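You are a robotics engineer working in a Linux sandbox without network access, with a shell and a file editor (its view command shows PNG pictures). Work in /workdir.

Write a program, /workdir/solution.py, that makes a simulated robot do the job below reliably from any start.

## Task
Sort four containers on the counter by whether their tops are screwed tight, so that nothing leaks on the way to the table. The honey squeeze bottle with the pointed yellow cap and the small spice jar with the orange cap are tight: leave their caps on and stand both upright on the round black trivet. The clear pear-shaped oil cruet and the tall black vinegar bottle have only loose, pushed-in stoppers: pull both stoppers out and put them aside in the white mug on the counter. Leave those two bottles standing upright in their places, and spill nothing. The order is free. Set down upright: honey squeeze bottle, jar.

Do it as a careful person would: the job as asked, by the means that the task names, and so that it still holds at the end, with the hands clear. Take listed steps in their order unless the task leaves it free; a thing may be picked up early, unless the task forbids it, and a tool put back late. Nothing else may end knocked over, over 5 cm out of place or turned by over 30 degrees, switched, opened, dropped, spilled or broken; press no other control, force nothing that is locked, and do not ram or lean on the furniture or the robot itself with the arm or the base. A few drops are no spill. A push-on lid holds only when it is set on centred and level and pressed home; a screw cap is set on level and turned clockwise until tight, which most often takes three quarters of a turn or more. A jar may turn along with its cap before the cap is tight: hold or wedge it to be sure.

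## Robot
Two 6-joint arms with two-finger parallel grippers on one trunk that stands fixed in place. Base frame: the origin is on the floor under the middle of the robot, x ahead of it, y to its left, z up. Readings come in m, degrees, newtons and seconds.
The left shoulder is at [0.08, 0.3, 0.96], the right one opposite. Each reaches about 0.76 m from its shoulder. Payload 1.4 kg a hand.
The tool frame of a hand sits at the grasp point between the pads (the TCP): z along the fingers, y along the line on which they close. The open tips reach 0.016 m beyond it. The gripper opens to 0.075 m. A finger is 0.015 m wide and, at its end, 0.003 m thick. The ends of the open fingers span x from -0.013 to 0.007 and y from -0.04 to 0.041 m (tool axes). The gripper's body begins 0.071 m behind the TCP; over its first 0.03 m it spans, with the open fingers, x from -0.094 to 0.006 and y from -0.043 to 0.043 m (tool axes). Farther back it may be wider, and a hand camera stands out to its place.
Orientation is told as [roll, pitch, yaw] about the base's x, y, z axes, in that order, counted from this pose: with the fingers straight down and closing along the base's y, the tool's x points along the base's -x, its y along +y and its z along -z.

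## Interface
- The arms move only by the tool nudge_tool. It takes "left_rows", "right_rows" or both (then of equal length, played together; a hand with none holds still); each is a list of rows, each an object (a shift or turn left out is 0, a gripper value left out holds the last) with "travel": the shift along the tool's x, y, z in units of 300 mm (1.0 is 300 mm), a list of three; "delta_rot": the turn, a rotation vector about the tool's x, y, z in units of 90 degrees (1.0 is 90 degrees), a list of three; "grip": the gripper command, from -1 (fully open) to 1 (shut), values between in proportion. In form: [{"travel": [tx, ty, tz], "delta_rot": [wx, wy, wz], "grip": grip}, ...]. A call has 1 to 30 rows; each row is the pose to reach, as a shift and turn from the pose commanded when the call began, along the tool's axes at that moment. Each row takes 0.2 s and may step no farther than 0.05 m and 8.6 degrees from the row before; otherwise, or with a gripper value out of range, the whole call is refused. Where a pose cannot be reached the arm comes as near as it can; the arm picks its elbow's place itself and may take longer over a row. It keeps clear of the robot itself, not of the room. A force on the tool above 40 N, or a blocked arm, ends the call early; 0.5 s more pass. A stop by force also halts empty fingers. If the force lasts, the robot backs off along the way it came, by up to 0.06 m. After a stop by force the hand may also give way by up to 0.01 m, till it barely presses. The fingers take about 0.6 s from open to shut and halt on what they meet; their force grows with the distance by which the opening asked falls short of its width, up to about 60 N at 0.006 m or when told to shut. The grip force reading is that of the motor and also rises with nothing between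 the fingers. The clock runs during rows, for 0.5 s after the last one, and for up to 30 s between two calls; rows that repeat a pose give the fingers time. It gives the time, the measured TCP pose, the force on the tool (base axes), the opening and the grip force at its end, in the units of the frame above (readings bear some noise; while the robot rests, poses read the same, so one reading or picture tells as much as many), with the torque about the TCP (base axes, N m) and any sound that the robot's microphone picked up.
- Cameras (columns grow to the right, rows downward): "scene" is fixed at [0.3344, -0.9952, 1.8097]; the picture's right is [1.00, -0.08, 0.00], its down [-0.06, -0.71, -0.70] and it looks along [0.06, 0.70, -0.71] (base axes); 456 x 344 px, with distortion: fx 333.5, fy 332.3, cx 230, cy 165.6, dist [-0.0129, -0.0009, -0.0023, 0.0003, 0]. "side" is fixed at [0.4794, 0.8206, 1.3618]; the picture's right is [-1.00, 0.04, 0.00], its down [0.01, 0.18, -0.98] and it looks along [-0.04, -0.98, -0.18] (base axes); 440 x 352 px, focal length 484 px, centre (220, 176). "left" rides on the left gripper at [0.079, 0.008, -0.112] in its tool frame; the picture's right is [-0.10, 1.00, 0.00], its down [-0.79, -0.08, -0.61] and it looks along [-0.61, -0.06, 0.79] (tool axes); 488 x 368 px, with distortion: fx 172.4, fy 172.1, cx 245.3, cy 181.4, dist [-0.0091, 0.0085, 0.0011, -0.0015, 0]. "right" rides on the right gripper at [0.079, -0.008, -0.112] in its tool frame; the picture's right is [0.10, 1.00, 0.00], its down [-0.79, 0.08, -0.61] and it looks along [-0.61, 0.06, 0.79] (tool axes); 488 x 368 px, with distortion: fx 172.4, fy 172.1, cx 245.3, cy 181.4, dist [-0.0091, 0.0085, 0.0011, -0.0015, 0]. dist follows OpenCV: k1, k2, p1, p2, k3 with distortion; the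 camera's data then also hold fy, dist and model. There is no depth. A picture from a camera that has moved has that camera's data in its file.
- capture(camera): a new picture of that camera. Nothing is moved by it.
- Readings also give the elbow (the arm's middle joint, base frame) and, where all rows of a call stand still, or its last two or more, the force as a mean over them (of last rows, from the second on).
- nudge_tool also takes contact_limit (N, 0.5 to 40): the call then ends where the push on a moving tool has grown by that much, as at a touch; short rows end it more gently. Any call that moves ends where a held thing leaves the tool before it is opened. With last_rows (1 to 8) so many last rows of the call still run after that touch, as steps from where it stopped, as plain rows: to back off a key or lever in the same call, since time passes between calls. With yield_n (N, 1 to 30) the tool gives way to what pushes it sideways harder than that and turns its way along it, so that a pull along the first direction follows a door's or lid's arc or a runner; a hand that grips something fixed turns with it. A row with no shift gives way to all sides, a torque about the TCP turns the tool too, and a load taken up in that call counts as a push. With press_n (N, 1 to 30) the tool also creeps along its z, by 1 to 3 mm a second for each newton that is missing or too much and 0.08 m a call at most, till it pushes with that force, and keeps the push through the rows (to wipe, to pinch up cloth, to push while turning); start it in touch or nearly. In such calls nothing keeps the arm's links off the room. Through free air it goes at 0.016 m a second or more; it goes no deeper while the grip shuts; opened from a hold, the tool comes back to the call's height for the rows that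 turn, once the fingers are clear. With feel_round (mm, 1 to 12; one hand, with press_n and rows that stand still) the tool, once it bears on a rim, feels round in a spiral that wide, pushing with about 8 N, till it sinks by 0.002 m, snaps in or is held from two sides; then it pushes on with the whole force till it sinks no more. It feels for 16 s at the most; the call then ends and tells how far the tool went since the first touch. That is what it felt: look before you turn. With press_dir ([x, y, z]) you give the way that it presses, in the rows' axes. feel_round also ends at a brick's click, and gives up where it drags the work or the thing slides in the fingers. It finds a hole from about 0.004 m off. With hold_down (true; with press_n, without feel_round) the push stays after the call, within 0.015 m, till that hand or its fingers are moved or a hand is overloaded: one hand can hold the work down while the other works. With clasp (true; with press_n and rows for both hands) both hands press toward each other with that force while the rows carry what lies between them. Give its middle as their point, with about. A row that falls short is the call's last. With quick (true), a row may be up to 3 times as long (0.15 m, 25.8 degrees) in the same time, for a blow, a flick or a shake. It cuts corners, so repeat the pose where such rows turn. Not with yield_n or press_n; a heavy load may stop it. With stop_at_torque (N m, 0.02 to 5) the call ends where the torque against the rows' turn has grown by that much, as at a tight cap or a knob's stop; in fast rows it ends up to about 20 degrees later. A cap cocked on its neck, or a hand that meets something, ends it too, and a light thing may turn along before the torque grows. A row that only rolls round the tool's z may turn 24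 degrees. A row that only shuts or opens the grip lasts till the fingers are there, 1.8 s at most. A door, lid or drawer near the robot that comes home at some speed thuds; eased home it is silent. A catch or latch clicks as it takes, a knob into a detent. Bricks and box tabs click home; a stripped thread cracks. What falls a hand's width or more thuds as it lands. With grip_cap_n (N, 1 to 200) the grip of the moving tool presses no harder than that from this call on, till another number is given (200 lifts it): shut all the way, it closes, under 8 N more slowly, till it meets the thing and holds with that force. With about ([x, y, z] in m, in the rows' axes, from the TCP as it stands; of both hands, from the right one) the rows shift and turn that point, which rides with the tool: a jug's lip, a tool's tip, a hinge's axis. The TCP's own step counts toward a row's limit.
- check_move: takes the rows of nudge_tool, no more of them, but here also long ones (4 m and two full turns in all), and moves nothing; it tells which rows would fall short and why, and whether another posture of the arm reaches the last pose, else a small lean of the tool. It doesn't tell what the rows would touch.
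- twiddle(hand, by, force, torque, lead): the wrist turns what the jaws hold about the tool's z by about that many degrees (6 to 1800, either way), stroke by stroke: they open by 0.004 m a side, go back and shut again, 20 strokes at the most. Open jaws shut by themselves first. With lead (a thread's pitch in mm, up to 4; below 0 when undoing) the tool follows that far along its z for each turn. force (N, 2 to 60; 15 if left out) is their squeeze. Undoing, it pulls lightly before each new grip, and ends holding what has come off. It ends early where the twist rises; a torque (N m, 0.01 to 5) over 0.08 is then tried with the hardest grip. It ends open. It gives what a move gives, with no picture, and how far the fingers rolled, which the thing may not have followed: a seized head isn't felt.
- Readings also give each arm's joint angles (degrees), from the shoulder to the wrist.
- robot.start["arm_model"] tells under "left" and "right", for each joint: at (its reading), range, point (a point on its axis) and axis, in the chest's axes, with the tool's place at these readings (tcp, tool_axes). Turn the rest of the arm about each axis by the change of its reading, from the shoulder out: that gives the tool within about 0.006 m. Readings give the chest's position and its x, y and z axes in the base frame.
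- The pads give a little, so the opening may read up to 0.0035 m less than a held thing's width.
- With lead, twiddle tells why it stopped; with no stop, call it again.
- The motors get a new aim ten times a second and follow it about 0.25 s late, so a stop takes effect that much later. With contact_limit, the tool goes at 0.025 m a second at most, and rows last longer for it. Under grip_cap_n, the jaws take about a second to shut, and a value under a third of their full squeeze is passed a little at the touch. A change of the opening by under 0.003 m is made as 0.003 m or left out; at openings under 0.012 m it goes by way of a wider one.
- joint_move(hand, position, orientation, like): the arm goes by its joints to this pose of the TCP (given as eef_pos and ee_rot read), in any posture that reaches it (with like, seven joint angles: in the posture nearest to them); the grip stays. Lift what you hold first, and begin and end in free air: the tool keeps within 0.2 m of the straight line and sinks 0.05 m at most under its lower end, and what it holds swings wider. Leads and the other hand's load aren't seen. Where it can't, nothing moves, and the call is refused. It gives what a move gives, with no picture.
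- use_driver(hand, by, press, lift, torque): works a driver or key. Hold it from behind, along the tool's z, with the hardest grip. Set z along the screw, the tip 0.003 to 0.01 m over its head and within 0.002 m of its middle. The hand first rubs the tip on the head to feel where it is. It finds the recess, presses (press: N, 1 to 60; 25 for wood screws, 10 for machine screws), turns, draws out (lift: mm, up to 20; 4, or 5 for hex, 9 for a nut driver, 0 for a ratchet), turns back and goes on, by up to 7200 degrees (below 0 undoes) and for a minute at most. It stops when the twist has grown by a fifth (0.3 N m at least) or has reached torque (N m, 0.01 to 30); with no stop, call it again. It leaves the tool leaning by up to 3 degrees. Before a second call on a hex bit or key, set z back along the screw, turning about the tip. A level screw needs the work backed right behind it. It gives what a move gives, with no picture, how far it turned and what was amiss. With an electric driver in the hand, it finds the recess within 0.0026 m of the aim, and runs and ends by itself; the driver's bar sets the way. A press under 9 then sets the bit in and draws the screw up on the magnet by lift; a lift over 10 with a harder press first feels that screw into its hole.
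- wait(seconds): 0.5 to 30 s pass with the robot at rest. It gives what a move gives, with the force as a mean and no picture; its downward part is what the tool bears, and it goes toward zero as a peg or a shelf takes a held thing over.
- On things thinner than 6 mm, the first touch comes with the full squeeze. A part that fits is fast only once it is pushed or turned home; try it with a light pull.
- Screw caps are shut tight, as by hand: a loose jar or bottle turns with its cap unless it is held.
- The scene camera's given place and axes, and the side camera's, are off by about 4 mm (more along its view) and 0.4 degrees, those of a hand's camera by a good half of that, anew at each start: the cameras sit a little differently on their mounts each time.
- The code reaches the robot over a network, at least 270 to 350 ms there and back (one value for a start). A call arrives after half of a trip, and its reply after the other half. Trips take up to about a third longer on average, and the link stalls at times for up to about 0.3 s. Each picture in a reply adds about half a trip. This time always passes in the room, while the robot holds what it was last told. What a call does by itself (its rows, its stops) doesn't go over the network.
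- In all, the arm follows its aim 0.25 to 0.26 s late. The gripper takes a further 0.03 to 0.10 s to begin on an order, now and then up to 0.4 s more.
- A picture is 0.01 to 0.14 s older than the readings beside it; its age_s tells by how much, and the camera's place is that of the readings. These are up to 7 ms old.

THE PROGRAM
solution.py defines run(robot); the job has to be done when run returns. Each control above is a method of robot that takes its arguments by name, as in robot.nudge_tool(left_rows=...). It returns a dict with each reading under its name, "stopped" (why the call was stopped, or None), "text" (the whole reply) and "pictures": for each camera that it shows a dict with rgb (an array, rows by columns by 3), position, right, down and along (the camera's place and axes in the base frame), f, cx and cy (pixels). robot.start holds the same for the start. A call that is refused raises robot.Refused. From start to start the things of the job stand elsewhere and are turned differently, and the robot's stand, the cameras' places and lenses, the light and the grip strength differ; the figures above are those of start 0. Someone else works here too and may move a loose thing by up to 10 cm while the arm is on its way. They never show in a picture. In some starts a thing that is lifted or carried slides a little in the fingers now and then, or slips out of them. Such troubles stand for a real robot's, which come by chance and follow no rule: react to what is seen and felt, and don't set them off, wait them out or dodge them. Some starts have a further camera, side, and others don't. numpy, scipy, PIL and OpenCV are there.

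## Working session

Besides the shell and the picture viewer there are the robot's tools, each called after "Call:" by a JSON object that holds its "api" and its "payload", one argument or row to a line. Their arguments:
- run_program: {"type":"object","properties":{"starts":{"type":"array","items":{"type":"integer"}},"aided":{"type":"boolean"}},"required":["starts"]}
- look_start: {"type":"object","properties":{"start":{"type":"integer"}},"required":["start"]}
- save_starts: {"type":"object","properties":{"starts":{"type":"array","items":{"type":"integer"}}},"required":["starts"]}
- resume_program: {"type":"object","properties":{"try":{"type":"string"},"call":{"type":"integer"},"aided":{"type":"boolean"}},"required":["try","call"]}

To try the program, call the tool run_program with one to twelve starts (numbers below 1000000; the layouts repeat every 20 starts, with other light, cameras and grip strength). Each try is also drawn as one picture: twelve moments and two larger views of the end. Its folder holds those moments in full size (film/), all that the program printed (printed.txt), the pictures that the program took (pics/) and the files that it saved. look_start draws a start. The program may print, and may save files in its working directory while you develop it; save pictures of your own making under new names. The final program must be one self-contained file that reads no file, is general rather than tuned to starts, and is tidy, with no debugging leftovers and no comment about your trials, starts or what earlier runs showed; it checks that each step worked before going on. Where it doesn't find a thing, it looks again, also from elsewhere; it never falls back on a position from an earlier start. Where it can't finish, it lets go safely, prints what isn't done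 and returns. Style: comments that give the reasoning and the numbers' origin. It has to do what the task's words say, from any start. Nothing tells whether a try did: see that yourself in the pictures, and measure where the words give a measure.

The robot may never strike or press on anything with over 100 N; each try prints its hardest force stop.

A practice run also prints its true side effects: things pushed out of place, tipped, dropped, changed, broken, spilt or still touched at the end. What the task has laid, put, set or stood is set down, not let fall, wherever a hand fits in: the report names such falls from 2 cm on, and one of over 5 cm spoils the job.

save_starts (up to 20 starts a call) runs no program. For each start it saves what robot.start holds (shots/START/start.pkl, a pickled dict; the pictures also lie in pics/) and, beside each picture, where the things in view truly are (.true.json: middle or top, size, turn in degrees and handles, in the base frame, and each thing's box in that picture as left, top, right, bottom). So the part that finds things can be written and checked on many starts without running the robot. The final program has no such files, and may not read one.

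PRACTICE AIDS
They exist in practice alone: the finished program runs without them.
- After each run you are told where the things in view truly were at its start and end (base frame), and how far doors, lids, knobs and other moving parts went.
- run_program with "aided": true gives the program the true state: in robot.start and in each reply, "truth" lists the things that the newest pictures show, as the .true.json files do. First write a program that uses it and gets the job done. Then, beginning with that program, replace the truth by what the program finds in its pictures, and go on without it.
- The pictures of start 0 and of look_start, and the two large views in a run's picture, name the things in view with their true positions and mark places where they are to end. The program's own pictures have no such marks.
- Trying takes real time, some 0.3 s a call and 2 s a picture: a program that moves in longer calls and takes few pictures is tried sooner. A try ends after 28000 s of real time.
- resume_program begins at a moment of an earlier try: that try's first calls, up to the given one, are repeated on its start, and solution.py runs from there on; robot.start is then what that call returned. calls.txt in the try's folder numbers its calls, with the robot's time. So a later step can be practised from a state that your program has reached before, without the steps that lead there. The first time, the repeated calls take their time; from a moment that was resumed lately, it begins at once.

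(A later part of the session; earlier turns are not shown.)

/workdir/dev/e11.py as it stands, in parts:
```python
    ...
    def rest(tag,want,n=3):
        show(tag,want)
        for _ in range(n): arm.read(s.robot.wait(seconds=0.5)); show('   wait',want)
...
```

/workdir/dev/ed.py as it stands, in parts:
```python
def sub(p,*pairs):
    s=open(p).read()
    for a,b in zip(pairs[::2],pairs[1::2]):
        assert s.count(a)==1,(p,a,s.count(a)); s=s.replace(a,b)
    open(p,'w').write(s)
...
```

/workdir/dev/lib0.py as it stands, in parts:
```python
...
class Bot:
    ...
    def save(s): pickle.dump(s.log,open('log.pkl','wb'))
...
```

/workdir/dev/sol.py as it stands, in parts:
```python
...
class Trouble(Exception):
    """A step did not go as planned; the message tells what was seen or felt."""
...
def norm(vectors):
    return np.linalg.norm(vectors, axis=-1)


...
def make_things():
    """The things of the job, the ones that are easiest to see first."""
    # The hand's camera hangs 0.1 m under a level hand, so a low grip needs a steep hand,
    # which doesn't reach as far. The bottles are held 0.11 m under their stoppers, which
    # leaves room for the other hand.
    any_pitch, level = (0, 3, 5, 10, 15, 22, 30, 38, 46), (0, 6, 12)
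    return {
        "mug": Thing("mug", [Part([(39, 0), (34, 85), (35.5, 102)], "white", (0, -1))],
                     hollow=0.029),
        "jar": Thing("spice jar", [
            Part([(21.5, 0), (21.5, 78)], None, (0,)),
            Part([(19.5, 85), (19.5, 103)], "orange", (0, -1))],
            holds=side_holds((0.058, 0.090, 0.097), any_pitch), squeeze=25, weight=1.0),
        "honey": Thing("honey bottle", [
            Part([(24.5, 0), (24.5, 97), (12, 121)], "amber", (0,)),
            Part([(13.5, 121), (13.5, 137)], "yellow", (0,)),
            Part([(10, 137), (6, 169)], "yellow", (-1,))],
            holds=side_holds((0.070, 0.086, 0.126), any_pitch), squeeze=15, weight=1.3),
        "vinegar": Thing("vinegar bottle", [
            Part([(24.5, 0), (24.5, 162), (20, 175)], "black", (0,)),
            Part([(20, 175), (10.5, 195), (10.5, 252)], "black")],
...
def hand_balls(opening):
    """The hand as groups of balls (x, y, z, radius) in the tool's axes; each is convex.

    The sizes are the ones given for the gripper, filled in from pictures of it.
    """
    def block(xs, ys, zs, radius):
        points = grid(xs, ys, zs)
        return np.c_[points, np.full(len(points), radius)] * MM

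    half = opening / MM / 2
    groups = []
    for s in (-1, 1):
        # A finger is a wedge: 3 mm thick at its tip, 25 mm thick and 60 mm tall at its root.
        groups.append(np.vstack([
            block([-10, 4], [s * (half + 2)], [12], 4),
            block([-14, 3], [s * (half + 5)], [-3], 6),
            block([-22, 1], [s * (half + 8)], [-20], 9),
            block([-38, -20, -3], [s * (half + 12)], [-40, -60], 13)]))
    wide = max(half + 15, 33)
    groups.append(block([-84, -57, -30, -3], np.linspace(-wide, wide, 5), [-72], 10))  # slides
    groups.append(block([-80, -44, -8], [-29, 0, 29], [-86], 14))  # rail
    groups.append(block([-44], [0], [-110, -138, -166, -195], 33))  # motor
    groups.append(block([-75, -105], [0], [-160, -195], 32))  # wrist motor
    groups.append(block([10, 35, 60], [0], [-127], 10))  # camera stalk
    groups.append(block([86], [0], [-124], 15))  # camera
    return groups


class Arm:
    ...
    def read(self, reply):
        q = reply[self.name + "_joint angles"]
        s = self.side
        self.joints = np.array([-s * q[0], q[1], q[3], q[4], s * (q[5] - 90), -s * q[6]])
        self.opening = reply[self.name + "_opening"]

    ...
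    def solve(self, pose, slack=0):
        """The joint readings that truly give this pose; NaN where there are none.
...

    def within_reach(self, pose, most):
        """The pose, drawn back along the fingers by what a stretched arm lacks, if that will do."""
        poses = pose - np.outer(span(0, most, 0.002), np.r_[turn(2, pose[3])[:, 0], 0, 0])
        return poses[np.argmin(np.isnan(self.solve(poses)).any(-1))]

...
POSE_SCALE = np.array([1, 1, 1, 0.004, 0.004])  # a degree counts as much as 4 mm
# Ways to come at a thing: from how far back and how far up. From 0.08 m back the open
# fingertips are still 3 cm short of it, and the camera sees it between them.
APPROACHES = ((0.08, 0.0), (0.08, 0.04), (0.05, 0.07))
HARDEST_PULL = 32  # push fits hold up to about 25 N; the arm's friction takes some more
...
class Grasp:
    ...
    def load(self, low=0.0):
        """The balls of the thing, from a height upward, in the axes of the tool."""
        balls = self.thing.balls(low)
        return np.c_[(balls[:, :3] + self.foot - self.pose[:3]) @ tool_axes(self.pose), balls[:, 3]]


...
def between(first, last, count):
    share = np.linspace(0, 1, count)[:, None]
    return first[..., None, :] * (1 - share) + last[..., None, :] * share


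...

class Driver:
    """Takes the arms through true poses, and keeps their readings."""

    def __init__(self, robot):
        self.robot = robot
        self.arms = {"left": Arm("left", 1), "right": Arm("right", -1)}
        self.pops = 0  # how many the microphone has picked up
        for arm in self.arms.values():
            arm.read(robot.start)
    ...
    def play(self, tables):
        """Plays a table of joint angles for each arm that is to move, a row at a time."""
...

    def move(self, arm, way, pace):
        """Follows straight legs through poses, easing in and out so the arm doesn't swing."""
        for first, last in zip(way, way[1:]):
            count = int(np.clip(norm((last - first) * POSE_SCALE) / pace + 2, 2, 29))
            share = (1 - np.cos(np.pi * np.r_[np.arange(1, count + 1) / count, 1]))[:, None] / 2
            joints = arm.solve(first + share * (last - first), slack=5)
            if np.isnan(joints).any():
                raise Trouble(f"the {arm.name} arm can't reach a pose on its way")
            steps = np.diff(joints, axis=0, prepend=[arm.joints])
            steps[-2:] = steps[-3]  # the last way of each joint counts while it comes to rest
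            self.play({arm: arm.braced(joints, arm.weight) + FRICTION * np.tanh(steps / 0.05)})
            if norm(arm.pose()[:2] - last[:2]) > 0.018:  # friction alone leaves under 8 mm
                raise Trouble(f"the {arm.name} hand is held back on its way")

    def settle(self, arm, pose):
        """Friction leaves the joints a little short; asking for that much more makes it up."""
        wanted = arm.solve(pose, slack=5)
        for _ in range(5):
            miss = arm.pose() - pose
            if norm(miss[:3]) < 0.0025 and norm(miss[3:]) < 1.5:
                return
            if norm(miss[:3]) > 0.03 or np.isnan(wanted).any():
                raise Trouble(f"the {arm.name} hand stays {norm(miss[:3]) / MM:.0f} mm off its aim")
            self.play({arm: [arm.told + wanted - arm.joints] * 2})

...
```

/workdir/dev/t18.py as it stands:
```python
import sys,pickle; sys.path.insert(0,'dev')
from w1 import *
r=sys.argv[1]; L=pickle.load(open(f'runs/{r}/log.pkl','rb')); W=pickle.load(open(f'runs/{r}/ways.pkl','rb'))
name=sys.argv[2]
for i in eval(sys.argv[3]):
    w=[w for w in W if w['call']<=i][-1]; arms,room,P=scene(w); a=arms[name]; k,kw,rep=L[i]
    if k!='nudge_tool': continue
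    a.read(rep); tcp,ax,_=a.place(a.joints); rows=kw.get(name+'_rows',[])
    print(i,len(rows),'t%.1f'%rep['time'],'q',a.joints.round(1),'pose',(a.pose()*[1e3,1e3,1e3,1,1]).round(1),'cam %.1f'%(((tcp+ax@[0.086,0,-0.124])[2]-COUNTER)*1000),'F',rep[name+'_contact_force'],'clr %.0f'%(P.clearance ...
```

```bash
cd /workdir; python - <<'EOF'
import pickle,numpy as np
from PIL import Image
L=pickle.load(open('runs/030_start97/log.pkl','rb')); ims=[]
for i in (144,145,146,154,155,156):
    k,kw,r=L[i]
    for c,p in r['pictures'].items():
        im=p['rgb']; im=(255*(im/255.)**.65).astype(np.uint8); im=im[::-1,::-1] if c=='left' else im
        z=np.zeros((368,488,3),np.uint8); z[:im.shape[0],:im.shape[1]]=im[:368,:488]; ims.append(z); print(i,c)
while len(ims)<6: ims.append(ims[0]*0)
Image.fromarray(np.vstack([np.hstack(ims[:3]),np.hstack(ims[3:6])])).save('dev/z.png')
print(L[161][2]['text'])
EOF
python dev/t18.py 030_start97 left "[*range(147,162),*range(251,255),268,269,*range(283,300)]"
```

```text
144 left
145 scene
146 side
154 left
155 scene
156 side
time: 368.4
left_eef_pos: [0.7548, 0.0211, 1.043]
left_ee_rot: [-40.4, -86.9, 26.4]
left_contact_force: [-6.2, 2.6, -1.7]
left_moment: [-0.02, -0.02, -0.01]
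left_opening: 0.0632
left_grip_force: 0.1
left_joint angles: [23.9, 66.2, 0.0, 30.7, -4.5, 99.9, 2.4]
left_elbow: [0.2989, 0.1941, 1.0672]
right_eef_pos: [0.2916, -0.304, 1.1608]
right_ee_rot: [-2.2, -45.0, 0.3]
right_contact_force: [-0.5, 0.2, -0.3]
right_moment: [0.01, 0.03, 0.03]
right_opening: 0.0686
right_grip_force: 0.0
right_joint angles: [0.8, -26.4, 0.0, 89.2, 72.3, 92.6, 0.4]
right_elbow: [-0.0371, -0.3012, 1.196]
left joints allow a turn about the tool's z of: [120.0, -110.0]
chest position: [-0.0002, 0.0001, 0.9599]
chest axes: [[1.0, 0.0, 0.0], [0.0, 1.0, 0.0], [0.0, 0.0, 1.0]]
stops so far: 1
stopped in row 2 (left hand): the arm was blocked (hand on something outside); the commanded pose is now the measured one
147 3 t348.9 q [-25.6  39.6  79.1 -27.5  11.5  -2.7] pose [ 687.9   40.6 1029.6  -14.1    4.8] cam 24.3 F [0.0, -0.4, 1.3] clr 19 
148 11 t352.0 q [-24.   65.1  30.1  -5.4  10.   -2.6] pose [ 764.3   21.9 1044.7  -14.     3.5] cam 36.4 F [-15.6, 6.6, -2.2] clr 11 
149 2 t353.3 q [-24.   67.1  29.7  -5.1   9.7  -2.4] pose [ 766.4   20.4 1021.5  -14.3    5.3] cam 17.4 F [-5.5, 2.7, 0.6] clr 5 
150 2 t354.5 q [-24.   67.2  29.4  -4.9   9.7  -2.4] pose [ 766.5   20.4 1022.   -14.3    5.3] cam 17.9 F [3.4, -2.0, 2.2] clr 6 
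151 2 t355.8 q [-23.9  66.7  30.4  -5.4   9.7  -2.4] pose [ 766.4   21.8 1021.9  -14.2    5.3] cam 17.8 F [11.7, -5.6, 3.6] clr 6 
152 2 t357.1 q [-23.9  66.3  30.9  -5.2   9.7  -2.4] pose [ 765.5   22.2 1022.   -14.2    5.6] cam 18.5 F [10.6, -4.4, 1.8] clr 7 
153 2 t358.3 q [-23.9  66.   30.6  -4.5   9.7  -2.4] pose [ 764.6   22.6 1025.5  -14.2    5.7] cam 22.3 F [-2.3, 0.5, -1.3] clr 9 
157 2 t362.8 q [-23.9  66.2  28.8  -5.1  10.   -2.4] pose [ 766.4   22.6 1040.6  -13.9    3.6] cam 32.4 F [-12.1, 5.4, -1.7] clr 9 
158 2 t364.1 q [-23.8  68.4  26.9  -3.8   9.5  -2.4] pose [ 768.7   21.6 1023.3  -14.3    5.1] cam 18.8 F [-2.9, 0.6, -0.8] clr 8 
159 2 t365.4 q [-23.8  68.3  27.1  -3.8   9.5  -2.4] pose [ 768.5   21.7 1022.9  -14.3    5.2] cam 18.6 F [-6.0, 1.7, -1.5] clr 7 
160 2 t366.6 q [-23.9  68.5  26.5  -3.3   9.9  -2.4] pose [ 768.2   21.6 1023.4  -14.     5.3] cam 19.3 F [7.8, -2.4, 2.1] clr 9 
161 2 t368.4 q [-23.9  66.2  30.7  -4.5   9.9  -2.4] pose [ 764.4   22.7 1021.9  -14.     6. ] cam 19.4 F [-6.2, 2.6, -1.7] clr 9 stopped in row 2 (left hand): 
251 3 t582.7 q [-25.7  39.5  79.  -27.4  11.4  -2.7] pose [ 687.7   39.1 1030.7  -14.3    4.8] cam 25.4 F [-3.4, 3.3, -0.2] clr 21 
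252 11 t585.8 q [-24.2  65.4  29.6  -5.8  10.4  -2.6] pose [ 764.7   20.  1046.4  -13.9    2.9] cam 36.8 F [-14.4, 5.0, -2.5] clr 13 
253 2 t587.0 q [-24.1  67.8  27.6  -4.    9.7  -2.4] pose [ 766.8   18.7 1025.4  -14.4    5.1] cam 20.8 F [-12.6, 5.5, -0.1] clr 10 
254 2 t588.8 q [-24.1  67.6  28.2  -3.5   9.8  -2.4] pose [ 765.9   19.5 1020.9  -14.3    6. ] cam 18.3 F [-10.8, 4.8, -2.5] clr 7 stopped in row 2 (left hand): 
268 3 t646.9 q [-25.5  39.7  79.1 -27.3  11.5  -2.6] pose [ 688.4   41.8 1027.1  -14.     5.2] cam 22.6 F [-2.9, 0.9, 0.7] clr 15 
269 11 t650.4 q [-24.1  66.2  26.3  -5.8  10.4  -2.5] pose [ 766.7   20.5 1064.1  -13.8    0.5] cam 49.1 F [-7.5, 3.5, -2.2] clr 13 stopped in row 11 (left hand):
283 4 t709.0 q [-25.6  38.7  79.1 -27.5  11.5  -2.8] pose [ 687.1   41.  1039.1  -14.1    4. ] cam 32.0 F [-5.2, 2.8, -0.5] clr 28 
284 11 t712.0 q [-24.   65.2  29.2  -5.3   9.9  -2.7] pose [ 764.8   21.3 1050.   -14.2    2.9] cam 40.3 F [-15.6, 6.7, -2.0] clr 11 
285 2 t713.3 q [-24.   67.8  28.   -3.6  10.   -2.6] pose [ 767.    21.  1020.2  -14.     5.9] cam 17.4 F [-10.7, 4.2, -1.3] clr 5 
286 2 t714.6 q [-23.9  68.2  26.9  -3.3   9.6  -2.2] pose [ 767.9   21.  1023.1  -14.3    5.5] cam 19.5 F [-6.9, 3.4, -0.1] clr 8 
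287 2 t715.9 q [-24.   67.5  28.5  -4.2   9.6  -2.2] pose [ 766.8   20.1 1022.2  -14.4    5.5] cam 18.5 F [9.9, -5.3, 2.2] clr 7 
288 2 t717.1 q [-24.   67.2  29.3  -4.9   9.8  -2.2] pose [ 767.    20.6 1022.1  -14.2    5.3] cam 18.0 F [4.6, -2.2, -0.4] clr 6 
289 2 t718.5 q [-24.   67.1  29.5  -5.3  10.   -2.3] pose [ 767.3   21.  1023.4  -14.     5. ] cam 18.5 F [9.8, -4.0, 1.5] clr 7 
293 2 t722.8 q [-24.   66.7  30.   -5.2  10.   -2.3] pose [ 766.5   21.4 1023.8  -14.     5.2] cam 19.4 F [-3.6, 1.7, -2.4] clr 9 
294 2 t724.0 q [-24.   66.2  27.1  -3.8  10.   -2.7] pose [ 765.4   21.3 1048.9  -14.1    3.2] cam 40.1 F [-4.0, 1.0, -0.1] clr 12 
295 2 t725.8 q [-24.   67.2  29.6  -5.7  10.   -2.7] pose [ 767.6   19.7 1023.   -14.     4.8] cam 17.7 F [-4.4, 1.4, -0.9] clr 5 stopped in row 2 (left hand): 
296 6 t728.9 q [-25.   44.4  65.3 -18.9  11.1  -2.5] pose [ 712.    34.8 1054.6  -13.9    4.5] cam 48.6 F [6.5, -2.9, 2.1] clr 25 
297 8 t731.4 q [-29.7  23.5  91.7 -13.6  16.7  -6. ] pose [ 606.8   45.5 1043.4  -12.4   14.7] cam 61.7 F [4.6, -2.3, 0.4] clr 28 
298 16 t735.4 q [-37.  -20.1 103.4  42.8  26.8 -22.4] pose [ 363.9  156.6 1116.    -3.3   34.7] cam 185.9 F [1.2, 1.6, -2.4] clr 161 
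299 10 t738.3 q [  0.1 -27.7  88.7  71.6  -0.4  -1.2] pose [ 293.   300.1 1160.2   -0.3   46.3] cam 260.6 F [-0.9, 0.0, -2.8] clr 161 
```

View /workdir/dev/z.png

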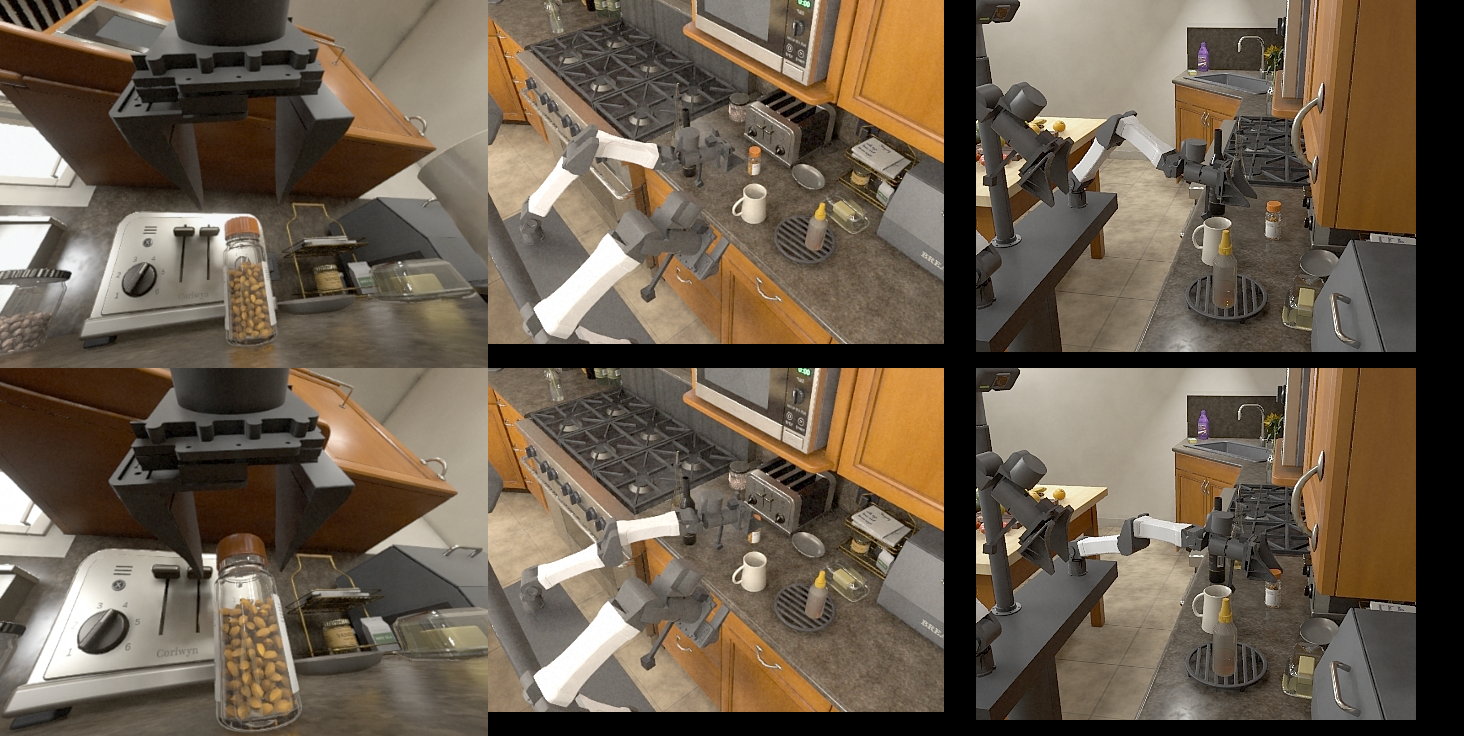

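```bash
cd /workdir; grep -n -A28 "def hide_arms" src/d_view.py; cat > /tmp/p.py <<'EOF'
import sys; sys.path.insert(0,'dev')
from ed import *
s=open('src/g_drive.py').read()
a=s.index('    def move(self'); b=s.index('            steps = np.diff(joints')
s=s[:a]+'''    def move(self, arm, way, pace):
        """Follows straight legs through poses, easing in and out so the arm doesn't swing."""
        way = [arm.within_reach(pose, 0.02, slack=3) for pose in way]  # a jolt may stretch it
        for first, last in zip(way, way[1:]):
            poses = between(first, last, 60)
            joints = arm.solve(poses, slack=5)
            if np.isnan(joints).any():
                raise Trouble(f"the {arm.name} arm can't reach a pose on its way")
            # A nearly straight elbow turns far for a short way, so a degree counts as 3 mm.
            lengths = np.r_[0, np.cumsum(np.maximum(norm(np.diff(poses * POSE_SCALE, axis=0)),
                                                    0.003 * abs(np.diff(joints[:, 2]))))]
            shares = eased(int(min(lengths[-1] / pace + 2, 29)))
            joints = np.transpose([np.interp(shares * lengths[-1], lengths, q) for q in joints.T])
'''+s[b:]
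open('src/g_drive.py','w').write(s)
sub('src/g_drive.py','''            self.play({arm: [arm.told + wanted - arm.joints] * 2})''','''            self.play({arm: arm.told + np.outer(eased(4), wanted - arm.joints)})''')
sub('src/g_drive.py','''class Driver:''','''def eased(count):
    """Shares of a way in so many steps, short ones at its ends, and one more for coming to rest."""
    return (1 - np.cos(np.pi * np.r_[np.arange(1, count + 1) / count, 1])) / 2


class Driver:''')
sub('src/c_arm.py','def within_reach(self, pose, most):','def within_reach(self, pose, most, slack=0):')
sub('src/c_arm.py','np.isnan(self.solve(poses)).any(-1))]','np.isnan(self.solve(poses, slack)).any(-1))]')
sub('src/c_arm.py','[-124], 15))  # camera','[-124], 17))  # camera')
sub('src/b_things.py','(0, 3, 5, 10, 15, 22, 30, 38, 46)','(0, 3.5, 6, 10, 15, 22, 30, 38, 46)')
sub('src/b_things.py','(0.058, 0.090, 0.097)','(0.058, 0.090, 0.099)')
sub('src/f_plan.py','''# fingertips are still 3 cm short of it, and the camera sees it between them.
APPROACHES = ((0.08, 0.0),''','''# fingertips are still 3 cm short of it, and the camera sees it between them. Even the
# lowest way slopes down, as a camera that is pushed along the worktop would jam there.
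APPROACHES = ((0.08, 0.012),''')
EOF
python /tmp/p.py; dev/dev.sh; awk 'length>100' dev/sol.py; sed -n '/^def eased/,/def weigh/p' src/g_drive.py | sed -n '52,95p'
```

```text
119:    def hide_arms(self):
120-        self.arm_depth = np.full(self.rgb.shape[:2], 9, np.float32)
121-        for arm, joints, opening, _ in self.postures:
122-            for group in arm.balls(joints, opening):
123-                self.cover(self.arm_depth, group)
124-        if self.arm:  # the camera's own fingers hide what stands between them, too
125-            self.arm_depth[self.arm_depth < 0.14] = 0
126-
127-    def depth_with(self, things):
128-        """The depth of whatever may stand in front of a thing that is looked for."""
129-        depth = self.arm_depth.copy()
130-        for thing in things:
131-            for part in thing.parts if thing.height > 0.03 and thing.foot is not None else ():
132-                radii, heights = part.profile.T
133-                heights = np.clip(heights, heights[0] + radii[0] / 2, heights[-1] - radii[-1] / 2)
134-                self.cover(depth, np.c_[thing.foot + np.outer(heights, UP), radii])
135-        return depth
136-
137-    def sample(self, image, points, depth):
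138-        """An image's values at points of the room, and whether those are in sight."""
139-        u, v, z = self.project(points)
140-        free = cv2.remap(depth, u, v, cv2.INTER_NEAREST, borderValue=-9)
141-        return cv2.remap(image, u, v, cv2.INTER_LINEAR), (free > z - 0.02) & (z > 0.03)
142-
143-    def like(self, colour):
144-        if colour not in self.likeness:
145-            mean, spread = COLOURS[colour]
146-            off = ((self.colour - self.worktop - mean) / spread).astype(np.float32)
147-            self.likeness[colour] = np.exp(-0.5 * (off * off).sum(2))
            self.nudge(rows)
            for arm, table in tables.items():
                arm.told = table[part[-1]]

    def move(self, arm, way, pace):
        """Follows straight legs through poses, easing in and out so the arm doesn't swing."""
        way = [arm.within_reach(pose, 0.02, slack=3) for pose in way]  # a jolt may stretch it
        for first, last in zip(way, way[1:]):
            poses = between(first, last, 60)
            joints = arm.solve(poses, slack=5)
            if np.isnan(joints).any():
                raise Trouble(f"the {arm.name} arm can't reach a pose on its way")
            # A nearly straight elbow turns far for a short way, so a degree counts as 3 mm.
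            lengths = np.r_[0, np.cumsum(np.maximum(norm(np.diff(poses * POSE_SCALE, axis=0)),
                                                    0.003 * abs(np.diff(joints[:, 2]))))]
            shares = eased(int(min(lengths[-1] / pace + 2, 29)))
            joints = np.transpose([np.interp(shares * lengths[-1], lengths, q) for q in joints.T])
            steps = np.diff(joints, axis=0, prepend=[arm.joints])
            steps[-2:] = steps[-3]  # the last way of each joint counts while it comes to rest
            self.play({arm: arm.braced(joints, arm.weight) + FRICTION * np.tanh(steps / 0.05)})
            if norm(arm.pose()[:2] - last[:2]) > 0.018:  # friction alone leaves under 8 mm
                raise Trouble(f"the {arm.name} hand is held back on its way")

    def settle(self, arm, pose):
        """Friction leaves the joints a little short; asking for that much more makes it up."""
        wanted = arm.solve(pose, slack=5)
        for _ in range(5):
            miss = arm.pose() - pose
            if norm(miss[:3]) < 0.0025 and norm(miss[3:]) < 1.5:
                return
            if norm(miss[:3]) > 0.03 or np.isnan(wanted).any():
                raise Trouble(f"the {arm.name} hand stays {norm(miss[:3]) / MM:.0f} mm off its aim")
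            self.play({arm: arm.told + np.outer(eased(4), wanted - arm.joints)})

    def weigh(self, arm, pose):
```

Call:
{"api": "run_program", "payload": {
  "starts": [57,77,97,117,137,157,91],
  "aided": true
}}

```text
start 57: the program ran to its end; ended at 685 s after 299 calls; force stops 0; side effects: none; picture: runs/032_start57/film.png
truly, at the start (base frame, m): honey bottle middle [0.738, -0.075, 0.997], turned -155.0 degrees; trivet top [0.664, -0.3, 0.948], turned 96.0 degrees; turmeric jar middle [0.757, 0.02, 0.98], turned 70.0 degrees; olive oil cruet middle [0.636, 0.28, 1.047], turned 145.0 degrees; olive oil cruet stopper middle [0.636, 0.28, 1.184], turned 145.0 degrees; white mug middle [0.605, -0.119, 0.981], turned -19.0 degrees; balsamic vinegar bottle middle [0.583, 0.16, 1.062], turned 121.0 degrees; balsamic vinegar bottle stopper middle [0.583, 0.16, 1.21], turned 121.0 degrees; trivet middle [0.664, -0.3, 0.939], turned 96.0 degrees; far right drawer middle [0.718, -0.303, 0.806], slid to 0.0 (shut 0.0, open 0.38); rear right burner knob middle [0.458, 0.624, 0.774], turned to 0.0 degrees (shut 0.0, open 180.0); right top drawer middle [0.718, 0.164, 0.806], slid to 0.0 (shut 0.0, open 0.38); glass butter dish middle [0.835, -0.31, 0.936], turned -96.0 degrees; butter middle [0.835, -0.307, 0.95], turned -96.0 degrees; butter dish cover middle [0.835, -0.31, 0.961], turned -96.0 degrees
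truly, at the end (base frame, m): honey bottle middle [0.677, -0.269, 1.015], turned -134.0 degrees; trivet top [0.664, -0.3, 0.948], turned 96.0 degrees; turmeric jar middle [0.64, -0.329, 0.998], turned 115.0 degrees; olive oil cruet middle [0.635, 0.278, 1.047], turned 145.0 degrees; white mug middle [0.605, -0.119, 0.981], turned -19.0 degrees; balsamic vinegar bottle middle [0.583, 0.16, 1.063], turned 121.0 degrees; turmeric jar cap middle [0.64, -0.329, 1.042], turned 115.0 degrees; honey bottle cap middle [0.677, -0.269, 1.093], turned -134.0 degrees; trivet middle [0.664, -0.3, 0.939], turned 96.0 degrees
truly, parts that move: far right drawer slides from 0 (shut) to 380 (open) mm: 0 at the start, 0 to 0 on the way, 0 at the end; rear right burner knob turns from 0 (shut) to 180 (open) degrees: 0 at the start, 0 to 0 on the way, 0 at the end; right top drawer slides from 0 (shut) to 380 (open) mm: 0 at the start, 0 to 0 on the way, 0 at the end; left browning dial turns from -125 (shut) to 125 (open) degrees: 25 at the start, 25 to 25 on the way, 25 at the end; right browning dial turns from -125 (shut) to 125 (open) degrees: 25 at the start, 25 to 25 on the way, 25 at the end; left toaster lever slides from 0 (shut) to 56 (open) mm: -0 at the start, -0 to -0 on the way, -0 at the end; right toaster lever slides from 0 (shut) to 56 (open) mm: -0 at the start, -0 to -0 on the way, -0 at the end; microwave door button turns from 0 (shut) to 12 (open) degrees: -0 at the start, -0 to -0 on the way, -0 at the end
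Done.

start 77: the program ran to its end; ended at 590 s after 266 calls; force stops 0; side effects: none; picture: runs/032_start77/film.png
truly, at the start (base frame, m): honey bottle middle [0.738, -0.075, 0.997], turned -155.0 degrees; trivet top [0.664, -0.3, 0.948], turned 96.0 degrees; turmeric jar middle [0.757, 0.02, 0.98], turned 70.0 degrees; olive oil cruet middle [0.636, 0.28, 1.047], turned 145.0 degrees; olive oil cruet stopper middle [0.636, 0.28, 1.184], turned 145.0 degrees; white mug middle [0.605, -0.119, 0.981], turned -19.0 degrees; balsamic vinegar bottle middle [0.583, 0.16, 1.062], turned 121.0 degrees; balsamic vinegar bottle stopper middle [0.583, 0.16, 1.21], turned 121.0 degrees; trivet middle [0.664, -0.3, 0.939], turned 96.0 degrees; far right drawer middle [0.718, -0.303, 0.806], slid to 0.0 (shut 0.0, open 0.38); rear right burner knob middle [0.458, 0.624, 0.774], turned to 0.0 degrees (shut 0.0, open 180.0); right top drawer middle [0.718, 0.164, 0.806], slid to 0.0 (shut 0.0, open 0.38); glass butter dish middle [0.835, -0.31, 0.936], turned -96.0 degrees; butter middle [0.835, -0.307, 0.95], turned -96.0 degrees; butter dish cover middle [0.835, -0.31, 0.961], turned -96.0 degrees; honey bottle cap middle [0.738, -0.075, 1.075], turned -155.0 degrees
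truly, at the end (base frame, m): honey bottle middle [0.661, -0.26, 1.015], turned -141.0 degrees; trivet top [0.664, -0.3, 0.948], turned 96.0 degrees; turmeric jar middle [0.642, -0.329, 0.998], turned 106.0 degrees; olive oil cruet middle [0.63, 0.277, 1.047], turned 145.0 degrees; white mug middle [0.605, -0.119, 0.981], turned -19.0 degrees; balsamic vinegar bottle middle [0.584, 0.16, 1.062], turned 121.0 degrees; turmeric jar cap middle [0.642, -0.329, 1.042], turned 106.0 degrees; honey bottle cap middle [0.661, -0.26, 1.093], turned -141.0 degrees; trivet middle [0.664, -0.3, 0.939], turned 96.0 degrees
truly, parts that move: far right drawer slides from 0 (shut) to 380 (open) mm: 0 at the start, 0 to 0 on the way, 0 at the end; rear right burner knob turns from 0 (shut) to 180 (open) degrees: 0 at the start, 0 to 0 on the way, 0 at the end; right top drawer slides from 0 (shut) to 380 (open) mm: 0 at the start, 0 to 0 on the way, 0 at the end; left browning dial turns from -125 (shut) to 125 (open) degrees: 25 at the start, 25 to 25 on the way, 25 at the end; right browning dial turns from -125 (shut) to 125 (open) degrees: 25 at the start, 25 to 25 on the way, 25 at the end; left toaster lever slides from 0 (shut) to 56 (open) mm: -0 at the start, -0 to -0 on the way, -0 at the end; right toaster lever slides from 0 (shut) to 56 (open) mm: -0 at the start, -0 to -0 on the way, -0 at the end; microwave door button turns from 0 (shut) to 12 (open) degrees: -0 at the start, -0 to -0 on the way, -0 at the end
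Done.

start 97: the program ran to its end; ended at 739 s after 325 calls; force stops 1, the hardest at 40 N; side effects: none; picture: runs/032_start97/film.png
truly, at the start (base frame, m): honey bottle middle [0.738, -0.075, 0.997], turned -155.0 degrees; trivet top [0.664, -0.3, 0.948], turned 96.0 degrees; turmeric jar middle [0.757, 0.02, 0.98], turned 70.0 degrees; olive oil cruet middle [0.636, 0.28, 1.047], turned 145.0 degrees; olive oil cruet stopper middle [0.636, 0.28, 1.184], turned 145.0 degrees; white mug middle [0.605, -0.119, 0.981], turned -19.0 degrees; balsamic vinegar bottle middle [0.583, 0.16, 1.062], turned 121.0 degrees; balsamic vinegar bottle stopper middle [0.583, 0.16, 1.21], turned 121.0 degrees; trivet middle [0.664, -0.3, 0.939], turned 96.0 degrees; far right drawer middle [0.718, -0.303, 0.806], slid to 0.0 (shut 0.0, open 0.38); rear right burner knob middle [0.458, 0.624, 0.774], turned to 0.0 degrees (shut 0.0, open 180.0); right top drawer middle [0.718, 0.164, 0.806], slid to 0.0 (shut 0.0, open 0.38); front right burner knob middle [0.458, 0.711, 0.774], turned to 0.0 degrees (shut 0.0, open 180.0); glass butter dish middle [0.835, -0.31, 0.936], turned -96.0 degrees; butter middle [0.835, -0.307, 0.95], turned -96.0 degrees; butter dish cover middle [0.835, -0.31, 0.961], turned -96.0 degrees
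truly, at the end (base frame, m): honey bottle middle [0.66, -0.266, 1.015], turned -141.0 degrees; trivet top [0.664, -0.3, 0.948], turned 96.0 degrees; turmeric jar middle [0.633, -0.324, 0.998], turned 117.0 degrees; olive oil cruet middle [0.624, 0.281, 1.047], turned 144.0 degrees; white mug middle [0.605, -0.119, 0.981], turned -19.0 degrees; balsamic vinegar bottle middle [0.582, 0.16, 1.062], turned 121.0 degrees; turmeric jar cap middle [0.633, -0.324, 1.042], turned 117.0 degrees; honey bottle cap middle [0.66, -0.266, 1.093], turned -141.0 degrees; trivet middle [0.664, -0.3, 0.939], turned 96.0 degrees
truly, parts that move: far right drawer slides from 0 (shut) to 380 (open) mm: 0 at the start, 0 to 0 on the way, 0 at the end; rear right burner knob turns from 0 (shut) to 180 (open) degrees: 0 at the start, 0 to 0 on the way, 0 at the end; right top drawer slides from 0 (shut) to 380 (open) mm: 0 at the start, 0 to 0 on the way, 0 at the end; front right burner knob turns from 0 (shut) to 180 (open) degrees: 0 at the start, 0 to 0 on the way, 0 at the end; left browning dial turns from -125 (shut) to 125 (open) degrees: 25 at the start, 25 to 25 on the way, 25 at the end; right browning dial turns from -125 (shut) to 125 (open) degrees: 25 at the start, 25 to 25 on the way, 25 at the end; left toaster lever slides from 0 (shut) to 56 (open) mm: -0 at the start, -0 to -0 on the way, -0 at the end; right toaster lever slides from 0 (shut) to 56 (open) mm: -0 at the start, -0 to -0 on the way, -0 at the end
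Trouble with the oil cruet: stopped in row 5 (left hand): the held thing left the tool; the commanded pose is now the measured one.
Trouble with the spice jar: stopped in row 3 (left hand): the force on the tool passed its limit at 40 N (the readings are from after the stop); the commanded pose is now the measured one.
Done.

start 117: the program ran to its end; ended at 613 s after 270 calls; force stops 0; side effects: none; picture: runs/032_start117/film.png
truly, at the start (base frame, m): honey bottle middle [0.738, -0.075, 0.997], turned -155.0 degrees; trivet top [0.664, -0.3, 0.948], turned 96.0 degrees; turmeric jar middle [0.757, 0.02, 0.98], turned 70.0 degrees; olive oil cruet middle [0.636, 0.28, 1.047], turned 145.0 degrees; olive oil cruet stopper middle [0.636, 0.28, 1.184], turned 145.0 degrees; white mug middle [0.605, -0.119, 0.981], turned -19.0 degrees; balsamic vinegar bottle middle [0.583, 0.16, 1.062], turned 121.0 degrees; balsamic vinegar bottle stopper middle [0.583, 0.16, 1.21], turned 121.0 degrees; trivet middle [0.664, -0.3, 0.939], turned 96.0 degrees; far right drawer middle [0.718, -0.303, 0.806], slid to 0.0 (shut 0.0, open 0.38); rear right burner knob middle [0.458, 0.624, 0.774], turned to 0.0 degrees (shut 0.0, open 180.0); right top drawer middle [0.718, 0.164, 0.806], slid to 0.0 (shut 0.0, open 0.38); front right burner knob middle [0.458, 0.711, 0.774], turned to 0.0 degrees (shut 0.0, open 180.0); glass butter dish middle [0.835, -0.31, 0.936], turned -96.0 degrees; butter middle [0.835, -0.307, 0.95], turned -96.0 degrees; butter dish cover middle [0.835, -0.31, 0.961], turned -96.0 degrees
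truly, at the end (base frame, m): honey bottle middle [0.677, -0.329, 1.015], turned -147.0 degrees; trivet top [0.664, -0.3, 0.948], turned 96.0 degrees; turmeric jar middle [0.641, -0.264, 0.998], turned -5.0 degrees; olive oil cruet middle [0.635, 0.28, 1.047], turned 145.0 degrees; white mug middle [0.605, -0.119, 0.981], turned -19.0 degrees; balsamic vinegar bottle middle [0.583, 0.16, 1.063], turned 121.0 degrees; turmeric jar cap middle [0.641, -0.264, 1.042], turned -5.0 degrees; honey bottle cap middle [0.677, -0.329, 1.093], turned -147.0 degrees; trivet middle [0.664, -0.3, 0.939], turned 96.0 degrees
truly, parts that move: far right drawer slides from 0 (shut) to 380 (open) mm: 0 at the start, 0 to 0 on the way, 0 at the end; rear right burner knob turns from 0 (shut) to 180 (open) degrees: 0 at the start, 0 to 0 on the way, 0 at the end; right top drawer slides from 0 (shut) to 380 (open) mm: 0 at the start, 0 to 0 on the way, 0 at the end; front right burner knob turns from 0 (shut) to 180 (open) degrees: 0 at the start, 0 to 0 on the way, 0 at the end; left browning dial turns from -125 (shut) to 125 (open) degrees: 25 at the start, 25 to 25 on the way, 25 at the end; right browning dial turns from -125 (shut) to 125 (open) degrees: 25 at the start, 25 to 25 on the way, 25 at the end; left toaster lever slides from 0 (shut) to 56 (open) mm: -0 at the start, -0 to -0 on the way, -0 at the end; right toaster lever slides from 0 (shut) to 56 (open) mm: -0 at the start, -0 to -0 on the way, -0 at the end
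Done.

start 137: the program ran to its end; ended at 579 s after 263 calls; force stops 0; side effects: none; picture: runs/032_start137/film.png
truly, at the start (base frame, m): honey bottle middle [0.738, -0.075, 0.997], turned -155.0 degrees; trivet top [0.664, -0.3, 0.948], turned 96.0 degrees; turmeric jar middle [0.757, 0.02, 0.98], turned 70.0 degrees; olive oil cruet middle [0.636, 0.28, 1.047], turned 145.0 degrees; olive oil cruet stopper middle [0.636, 0.28, 1.184], turned 145.0 degrees; white mug middle [0.605, -0.119, 0.981], turned -19.0 degrees; balsamic vinegar bottle middle [0.583, 0.16, 1.062], turned 121.0 degrees; balsamic vinegar bottle stopper middle [0.583, 0.16, 1.21], turned 121.0 degrees; trivet middle [0.664, -0.3, 0.939], turned 96.0 degrees; far right drawer middle [0.718, -0.303, 0.806], slid to 0.0 (shut 0.0, open 0.38); rear right burner knob middle [0.458, 0.624, 0.774], turned to 0.0 degrees (shut 0.0, open 180.0); right top drawer middle [0.718, 0.164, 0.806], slid to 0.0 (shut 0.0, open 0.38); glass butter dish middle [0.835, -0.31, 0.936], turned -96.0 degrees; butter middle [0.835, -0.307, 0.95], turned -96.0 degrees; butter dish cover middle [0.835, -0.31, 0.961], turned -96.0 degrees
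truly, at the end (base frame, m): honey bottle middle [0.661, -0.262, 1.015], turned -140.0 degrees; trivet top [0.664, -0.3, 0.948], turned 96.0 degrees; turmeric jar middle [0.642, -0.331, 0.998], turned 105.0 degrees; olive oil cruet middle [0.635, 0.281, 1.047], turned 146.0 degrees; olive oil cruet stopper middle [0.61, -0.121, 1.003], turned 80.0 degrees; white mug middle [0.605, -0.119, 0.981], turned -19.0 degrees; balsamic vinegar bottle middle [0.583, 0.159, 1.062], turned 121.0 degrees; turmeric jar cap middle [0.642, -0.331, 1.042], turned 105.0 degrees; honey bottle cap middle [0.661, -0.262, 1.093], turned -140.0 degrees; trivet middle [0.664, -0.3, 0.939], turned 96.0 degrees
truly, parts that move: far right drawer slides from 0 (shut) to 380 (open) mm: 0 at the start, 0 to 0 on the way, 0 at the end; rear right burner knob turns from 0 (shut) to 180 (open) degrees: 0 at the start, 0 to 0 on the way, 0 at the end; right top drawer slides from 0 (shut) to 380 (open) mm: 0 at the start, 0 to 0 on the way, 0 at the end; left browning dial turns from -125 (shut) to 125 (open) degrees: 25 at the start, 25 to 25 on the way, 25 at the end; right browning dial turns from -125 (shut) to 125 (open) degrees: 25 at the start, 25 to 25 on the way, 25 at the end; left toaster lever slides from 0 (shut) to 56 (open) mm: -0 at the start, -0 to -0 on the way, -0 at the end; right toaster lever slides from 0 (shut) to 56 (open) mm: -0 at the start, -0 to -0 on the way, -0 at the end; microwave door button turns from 0 (shut) to 12 (open) degrees: -0 at the start, -0 to -0 on the way, -0 at the end
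Done.

start 157: the program ran to its end; ended at 786 s after 333 calls; force stops 0; side effects: none; picture: runs/032_start157/film.png
truly, at the start (base frame, m): honey bottle middle [0.738, -0.075, 0.997], turned -155.0 degrees; trivet top [0.664, -0.3, 0.948], turned 96.0 degrees; turmeric jar middle [0.757, 0.02, 0.98], turned 70.0 degrees; olive oil cruet middle [0.636, 0.28, 1.047], turned 145.0 degrees; olive oil cruet stopper middle [0.636, 0.28, 1.184], turned 145.0 degrees; white mug middle [0.605, -0.119, 0.981], turned -19.0 degrees; balsamic vinegar bottle middle [0.583, 0.16, 1.062], turned 121.0 degrees; balsamic vinegar bottle stopper middle [0.583, 0.16, 1.21], turned 121.0 degrees; trivet middle [0.664, -0.3, 0.939], turned 96.0 degrees; far right drawer middle [0.718, -0.303, 0.806], slid to 0.0 (shut 0.0, open 0.38); rear right burner knob middle [0.458, 0.624, 0.774], turned to 0.0 degrees (shut 0.0, open 180.0); right top drawer middle [0.718, 0.164, 0.806], slid to 0.0 (shut 0.0, open 0.38); glass butter dish middle [0.835, -0.31, 0.936], turned -96.0 degrees; butter middle [0.835, -0.307, 0.95], turned -96.0 degrees; butter dish cover middle [0.835, -0.31, 0.961], turned -96.0 degrees
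truly, at the end (base frame, m): honey bottle middle [0.691, -0.298, 1.015], turned 176.0 degrees; trivet top [0.664, -0.3, 0.948], turned 96.0 degrees; turmeric jar middle [0.623, -0.3, 0.998], turned 45.0 degrees; olive oil cruet middle [0.634, 0.279, 1.047], turned 145.0 degrees; white mug middle [0.605, -0.119, 0.981], turned -19.0 degrees; balsamic vinegar bottle middle [0.583, 0.16, 1.063], turned 121.0 degrees; turmeric jar cap middle [0.623, -0.3, 1.042], turned 45.0 degrees; honey bottle cap middle [0.691, -0.298, 1.093], turned 176.0 degrees; trivet middle [0.664, -0.3, 0.939], turned 96.0 degrees
truly, parts that move: far right drawer slides from 0 (shut) to 380 (open) mm: 0 at the start, 0 to 0 on the way, 0 at the end; rear right burner knob turns from 0 (shut) to 180 (open) degrees: 0 at the start, 0 to 0 on the way, 0 at the end; right top drawer slides from 0 (shut) to 380 (open) mm: 0 at the start, 0 to 0 on the way, 0 at the end; left browning dial turns from -125 (shut) to 125 (open) degrees: 25 at the start, 25 to 25 on the way, 25 at the end; right browning dial turns from -125 (shut) to 125 (open) degrees: 25 at the start, 25 to 25 on the way, 25 at the end; left toaster lever slides from 0 (shut) to 56 (open) mm: -0 at the start, -0 to -0 on the way, -0 at the end; right toaster lever slides from 0 (shut) to 56 (open) mm: -0 at the start, -0 to -0 on the way, -0 at the end; microwave door button turns from 0 (shut) to 12 (open) degrees: -0 at the start, -0 to -0 on the way, -0 at the end
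Trouble with the honey bottle: stopped in row 14 (right hand): the held thing left the tool; the commanded pose is now the measured one.
Trouble with the spice jar: stopped in row 5 (left hand): the arm was blocked (hand on something outside); the commanded pose is now the measured one.
Trouble with the spice jar: stopped in row 5 (left hand): the arm was blocked (hand on something outside); the commanded pose is now the measured one.
Done.

start 91: the program ran to its end; ended at 438 s after 210 calls; force stops 0; side effects: none; picture: runs/032_start91/film.png
truly, at the start (base frame, m): honey bottle middle [0.762, -0.136, 0.997], turned 15.0 degrees; trivet top [0.651, -0.329, 0.948], turned -77.0 degrees; turmeric jar middle [0.749, -0.043, 0.98], turned -154.0 degrees; olive oil cruet middle [0.623, 0.355, 1.047], turned -41.0 degrees; olive oil cruet stopper middle [0.623, 0.355, 1.184], turned -41.0 degrees; white mug middle [0.567, -0.105, 0.981], turned -139.0 degrees; balsamic vinegar bottle middle [0.666, 0.063, 1.062], turned -74.0 degrees; balsamic vinegar bottle stopper middle [0.666, 0.063, 1.21], turned -74.0 degrees; trivet middle [0.651, -0.329, 0.939], turned -77.0 degrees; far right drawer middle [0.718, -0.303, 0.806], slid to 0.0 (shut 0.0, open 0.38); rear right burner knob middle [0.458, 0.624, 0.774], turned to 0.0 degrees (shut 0.0, open 180.0); right top drawer middle [0.718, 0.164, 0.806], slid to 0.0 (shut 0.0, open 0.38); glass butter dish middle [0.835, -0.31, 0.936], turned -96.0 degrees; honey bottle cap middle [0.762, -0.136, 1.075], turned 15.0 degrees; butter middle [0.835, -0.307, 0.95], turned -96.0 degrees; butter dish cover middle [0.835, -0.31, 0.961], turned -96.0 degrees
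truly, at the end (base frame, m): honey bottle middle [0.677, -0.325, 1.015], turned -8.0 degrees; trivet top [0.651, -0.329, 0.948], turned -77.0 degrees; turmeric jar middle [0.609, -0.324, 0.998], turned 161.0 degrees; olive oil cruet middle [0.619, 0.347, 1.047], turned -34.0 degrees; white mug middle [0.567, -0.105, 0.981], turned -139.0 degrees; balsamic vinegar bottle middle [0.665, 0.063, 1.063], turned -76.0 degrees; turmeric jar cap middle [0.609, -0.324, 1.042], turned 161.0 degrees; honey bottle cap middle [0.677, -0.325, 1.093], turned -8.0 degrees; trivet middle [0.651, -0.329, 0.939], turned -77.0 degrees
truly, parts that move: far right drawer slides from 0 (shut) to 380 (open) mm: 0 at the start, 0 to 0 on the way, 0 at the end; rear right burner knob turns from 0 (shut) to 180 (open) degrees: 0 at the start, 0 to 0 on the way, 0 at the end; right top drawer slides from 0 (shut) to 380 (open) mm: 0 at the start, 0 to 0 on the way, 0 at the end; left browning dial turns from -125 (shut) to 125 (open) degrees: 25 at the start, 25 to 25 on the way, 25 at the end; right browning dial turns from -125 (shut) to 125 (open) degrees: 25 at the start, 25 to 25 on the way, 25 at the end; left toaster lever slides from 0 (shut) to 56 (open) mm: -0 at the start, -0 to -0 on the way, -0 at the end; right toaster lever slides from 0 (shut) to 56 (open) mm: -0 at the start, -0 to -0 on the way, -0 at the end; left toaster cancel button slides from 0 (shut) to 2 (open) mm: -0 at the start, -0 to -0 on the way, -0 at the end
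Done.
```

```bash
cd /workdir; for s in 57 77 97 117 137 157; do echo == $s; grep -E "take . h(99|90|126)|^ +!! .*stopped" runs/032_start$s/trace.txt | cut -c1-110; done; f=runs/032_start97/trace.txt; n=$(grep -n "passed its limit" $f | head -1 | cut -d: -f1); sed -n "$((n-14)),$((n+10))p" $f | grep -v "look\[" | cut -c1-150
```

```text
== 57
[149] take r h126 y-12 p0 m0
[184] take r h126 y-1 p4 m11
[225] take l h99 y-7 p6 m-3
== 77
[150] take r h126 y-12 p0 m2
[194] take l h99 y-7 p6 m-4
[227] take r h90 y29 p10 m13
== 97
  !! 93 ['stopped in row 5 (left hand): the held thing left the tool; the commanded pose is now the measured o
[104] take r h126 y-12 p0 m1
[142] take l h99 y-7 p6 m-2
  !! 160 ['stops so far: 1, the hardest at 40 N', 'stopped in row 3 (left hand): the force on the tool passed 
[245] take l h99 y-7 p6 m-3
== 117
[154] take r h126 y-12 p0 m-3
[195] take l h99 y-7 p6 m-2
== 137
[153] take r h126 y-12 p0 m2
[196] take l h99 y-7 p6 m-3
[228] take r h99 y3 p10 m15
== 157
[152] take r h126 y48 p4 m-31
  !! 171 ['stopped in row 14 (right hand): the held thing left the tool; the commanded pose is now the measure
[197] take l h99 y-7 p6 m-6
  !! 206 ['stops so far: 1', 'stopped in row 5 (left hand): the arm was blocked (hand on something outside); t
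[213] take r h126 y18 p15 m16
[250] take l h99 y-14 p4 m-6
  !! 260 ['stops so far: 2', 'stopped in row 5 (left hand): the arm was blocked (hand on something outside); t
[268] take l h99 y-14 p4 m-7
   move[134] r 1 [ 0.591 -0.269  1.086] [3. 0.] miss [ 1.5 -2.4 -2.6 -0.3  0.2] w0.00 o69.2
   move[138] r 1 [ 0.29 -0.3   1.16] [-0. 46.] miss [ 1.1 -1.3 -0.6 -0.2  0.3] w0.00 o69.2
[142] deliver spice jar
[142] take l h99 y-7 p6 m-2
   grip[143] l 0.063 None -> 0.0632
   move[145] l 2 [0.68  0.032 1.041] [-7.  6.] miss [-1.6 -0.7  4.5  0.2 -0.3] w0.00 o63.2
   locate spice jar [0.1 0.5 0.3]
   move[150] l 2 [0.76  0.024 1.029] [-7.  6.] miss [-0.5 -0.7  5.4  0.  -0.6] w0.00 o63.2
   settle[154] [-0.9 -0.5 -0.4 -0.  -0.1]
   locate spice jar [-0.2 -1.8  1.8]
  !! 160 ['stops so far: 1, the hardest at 40 N', 'stopped in row 3 (left hand): the force on the tool passed its limit at 40 N (the readings are from
PRINT Trouble with the spice jar: stopped in row 3 (left hand): the force on the tool passed its limit at 40 N (the readings are from after the stop);
[160] recover
[160] free_hand left
  !! 161 ['stops so far: 1, the hardest at 40 N']
  !! 162 ['stops so far: 1, the hardest at 40 N']
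  !! 163 ['stops so far: 1, the hardest at 40 N']
  !! 164 ['stops so far: 1, the hardest at 40 N']
   move[164] l 4 [0.29 0.3  1.16] [ 0. 46.] miss [-3.3  2.3  0.9 -0.6 -1.2] w0.00 o63.2
[164] free_hand right
[164] free_hand left
```

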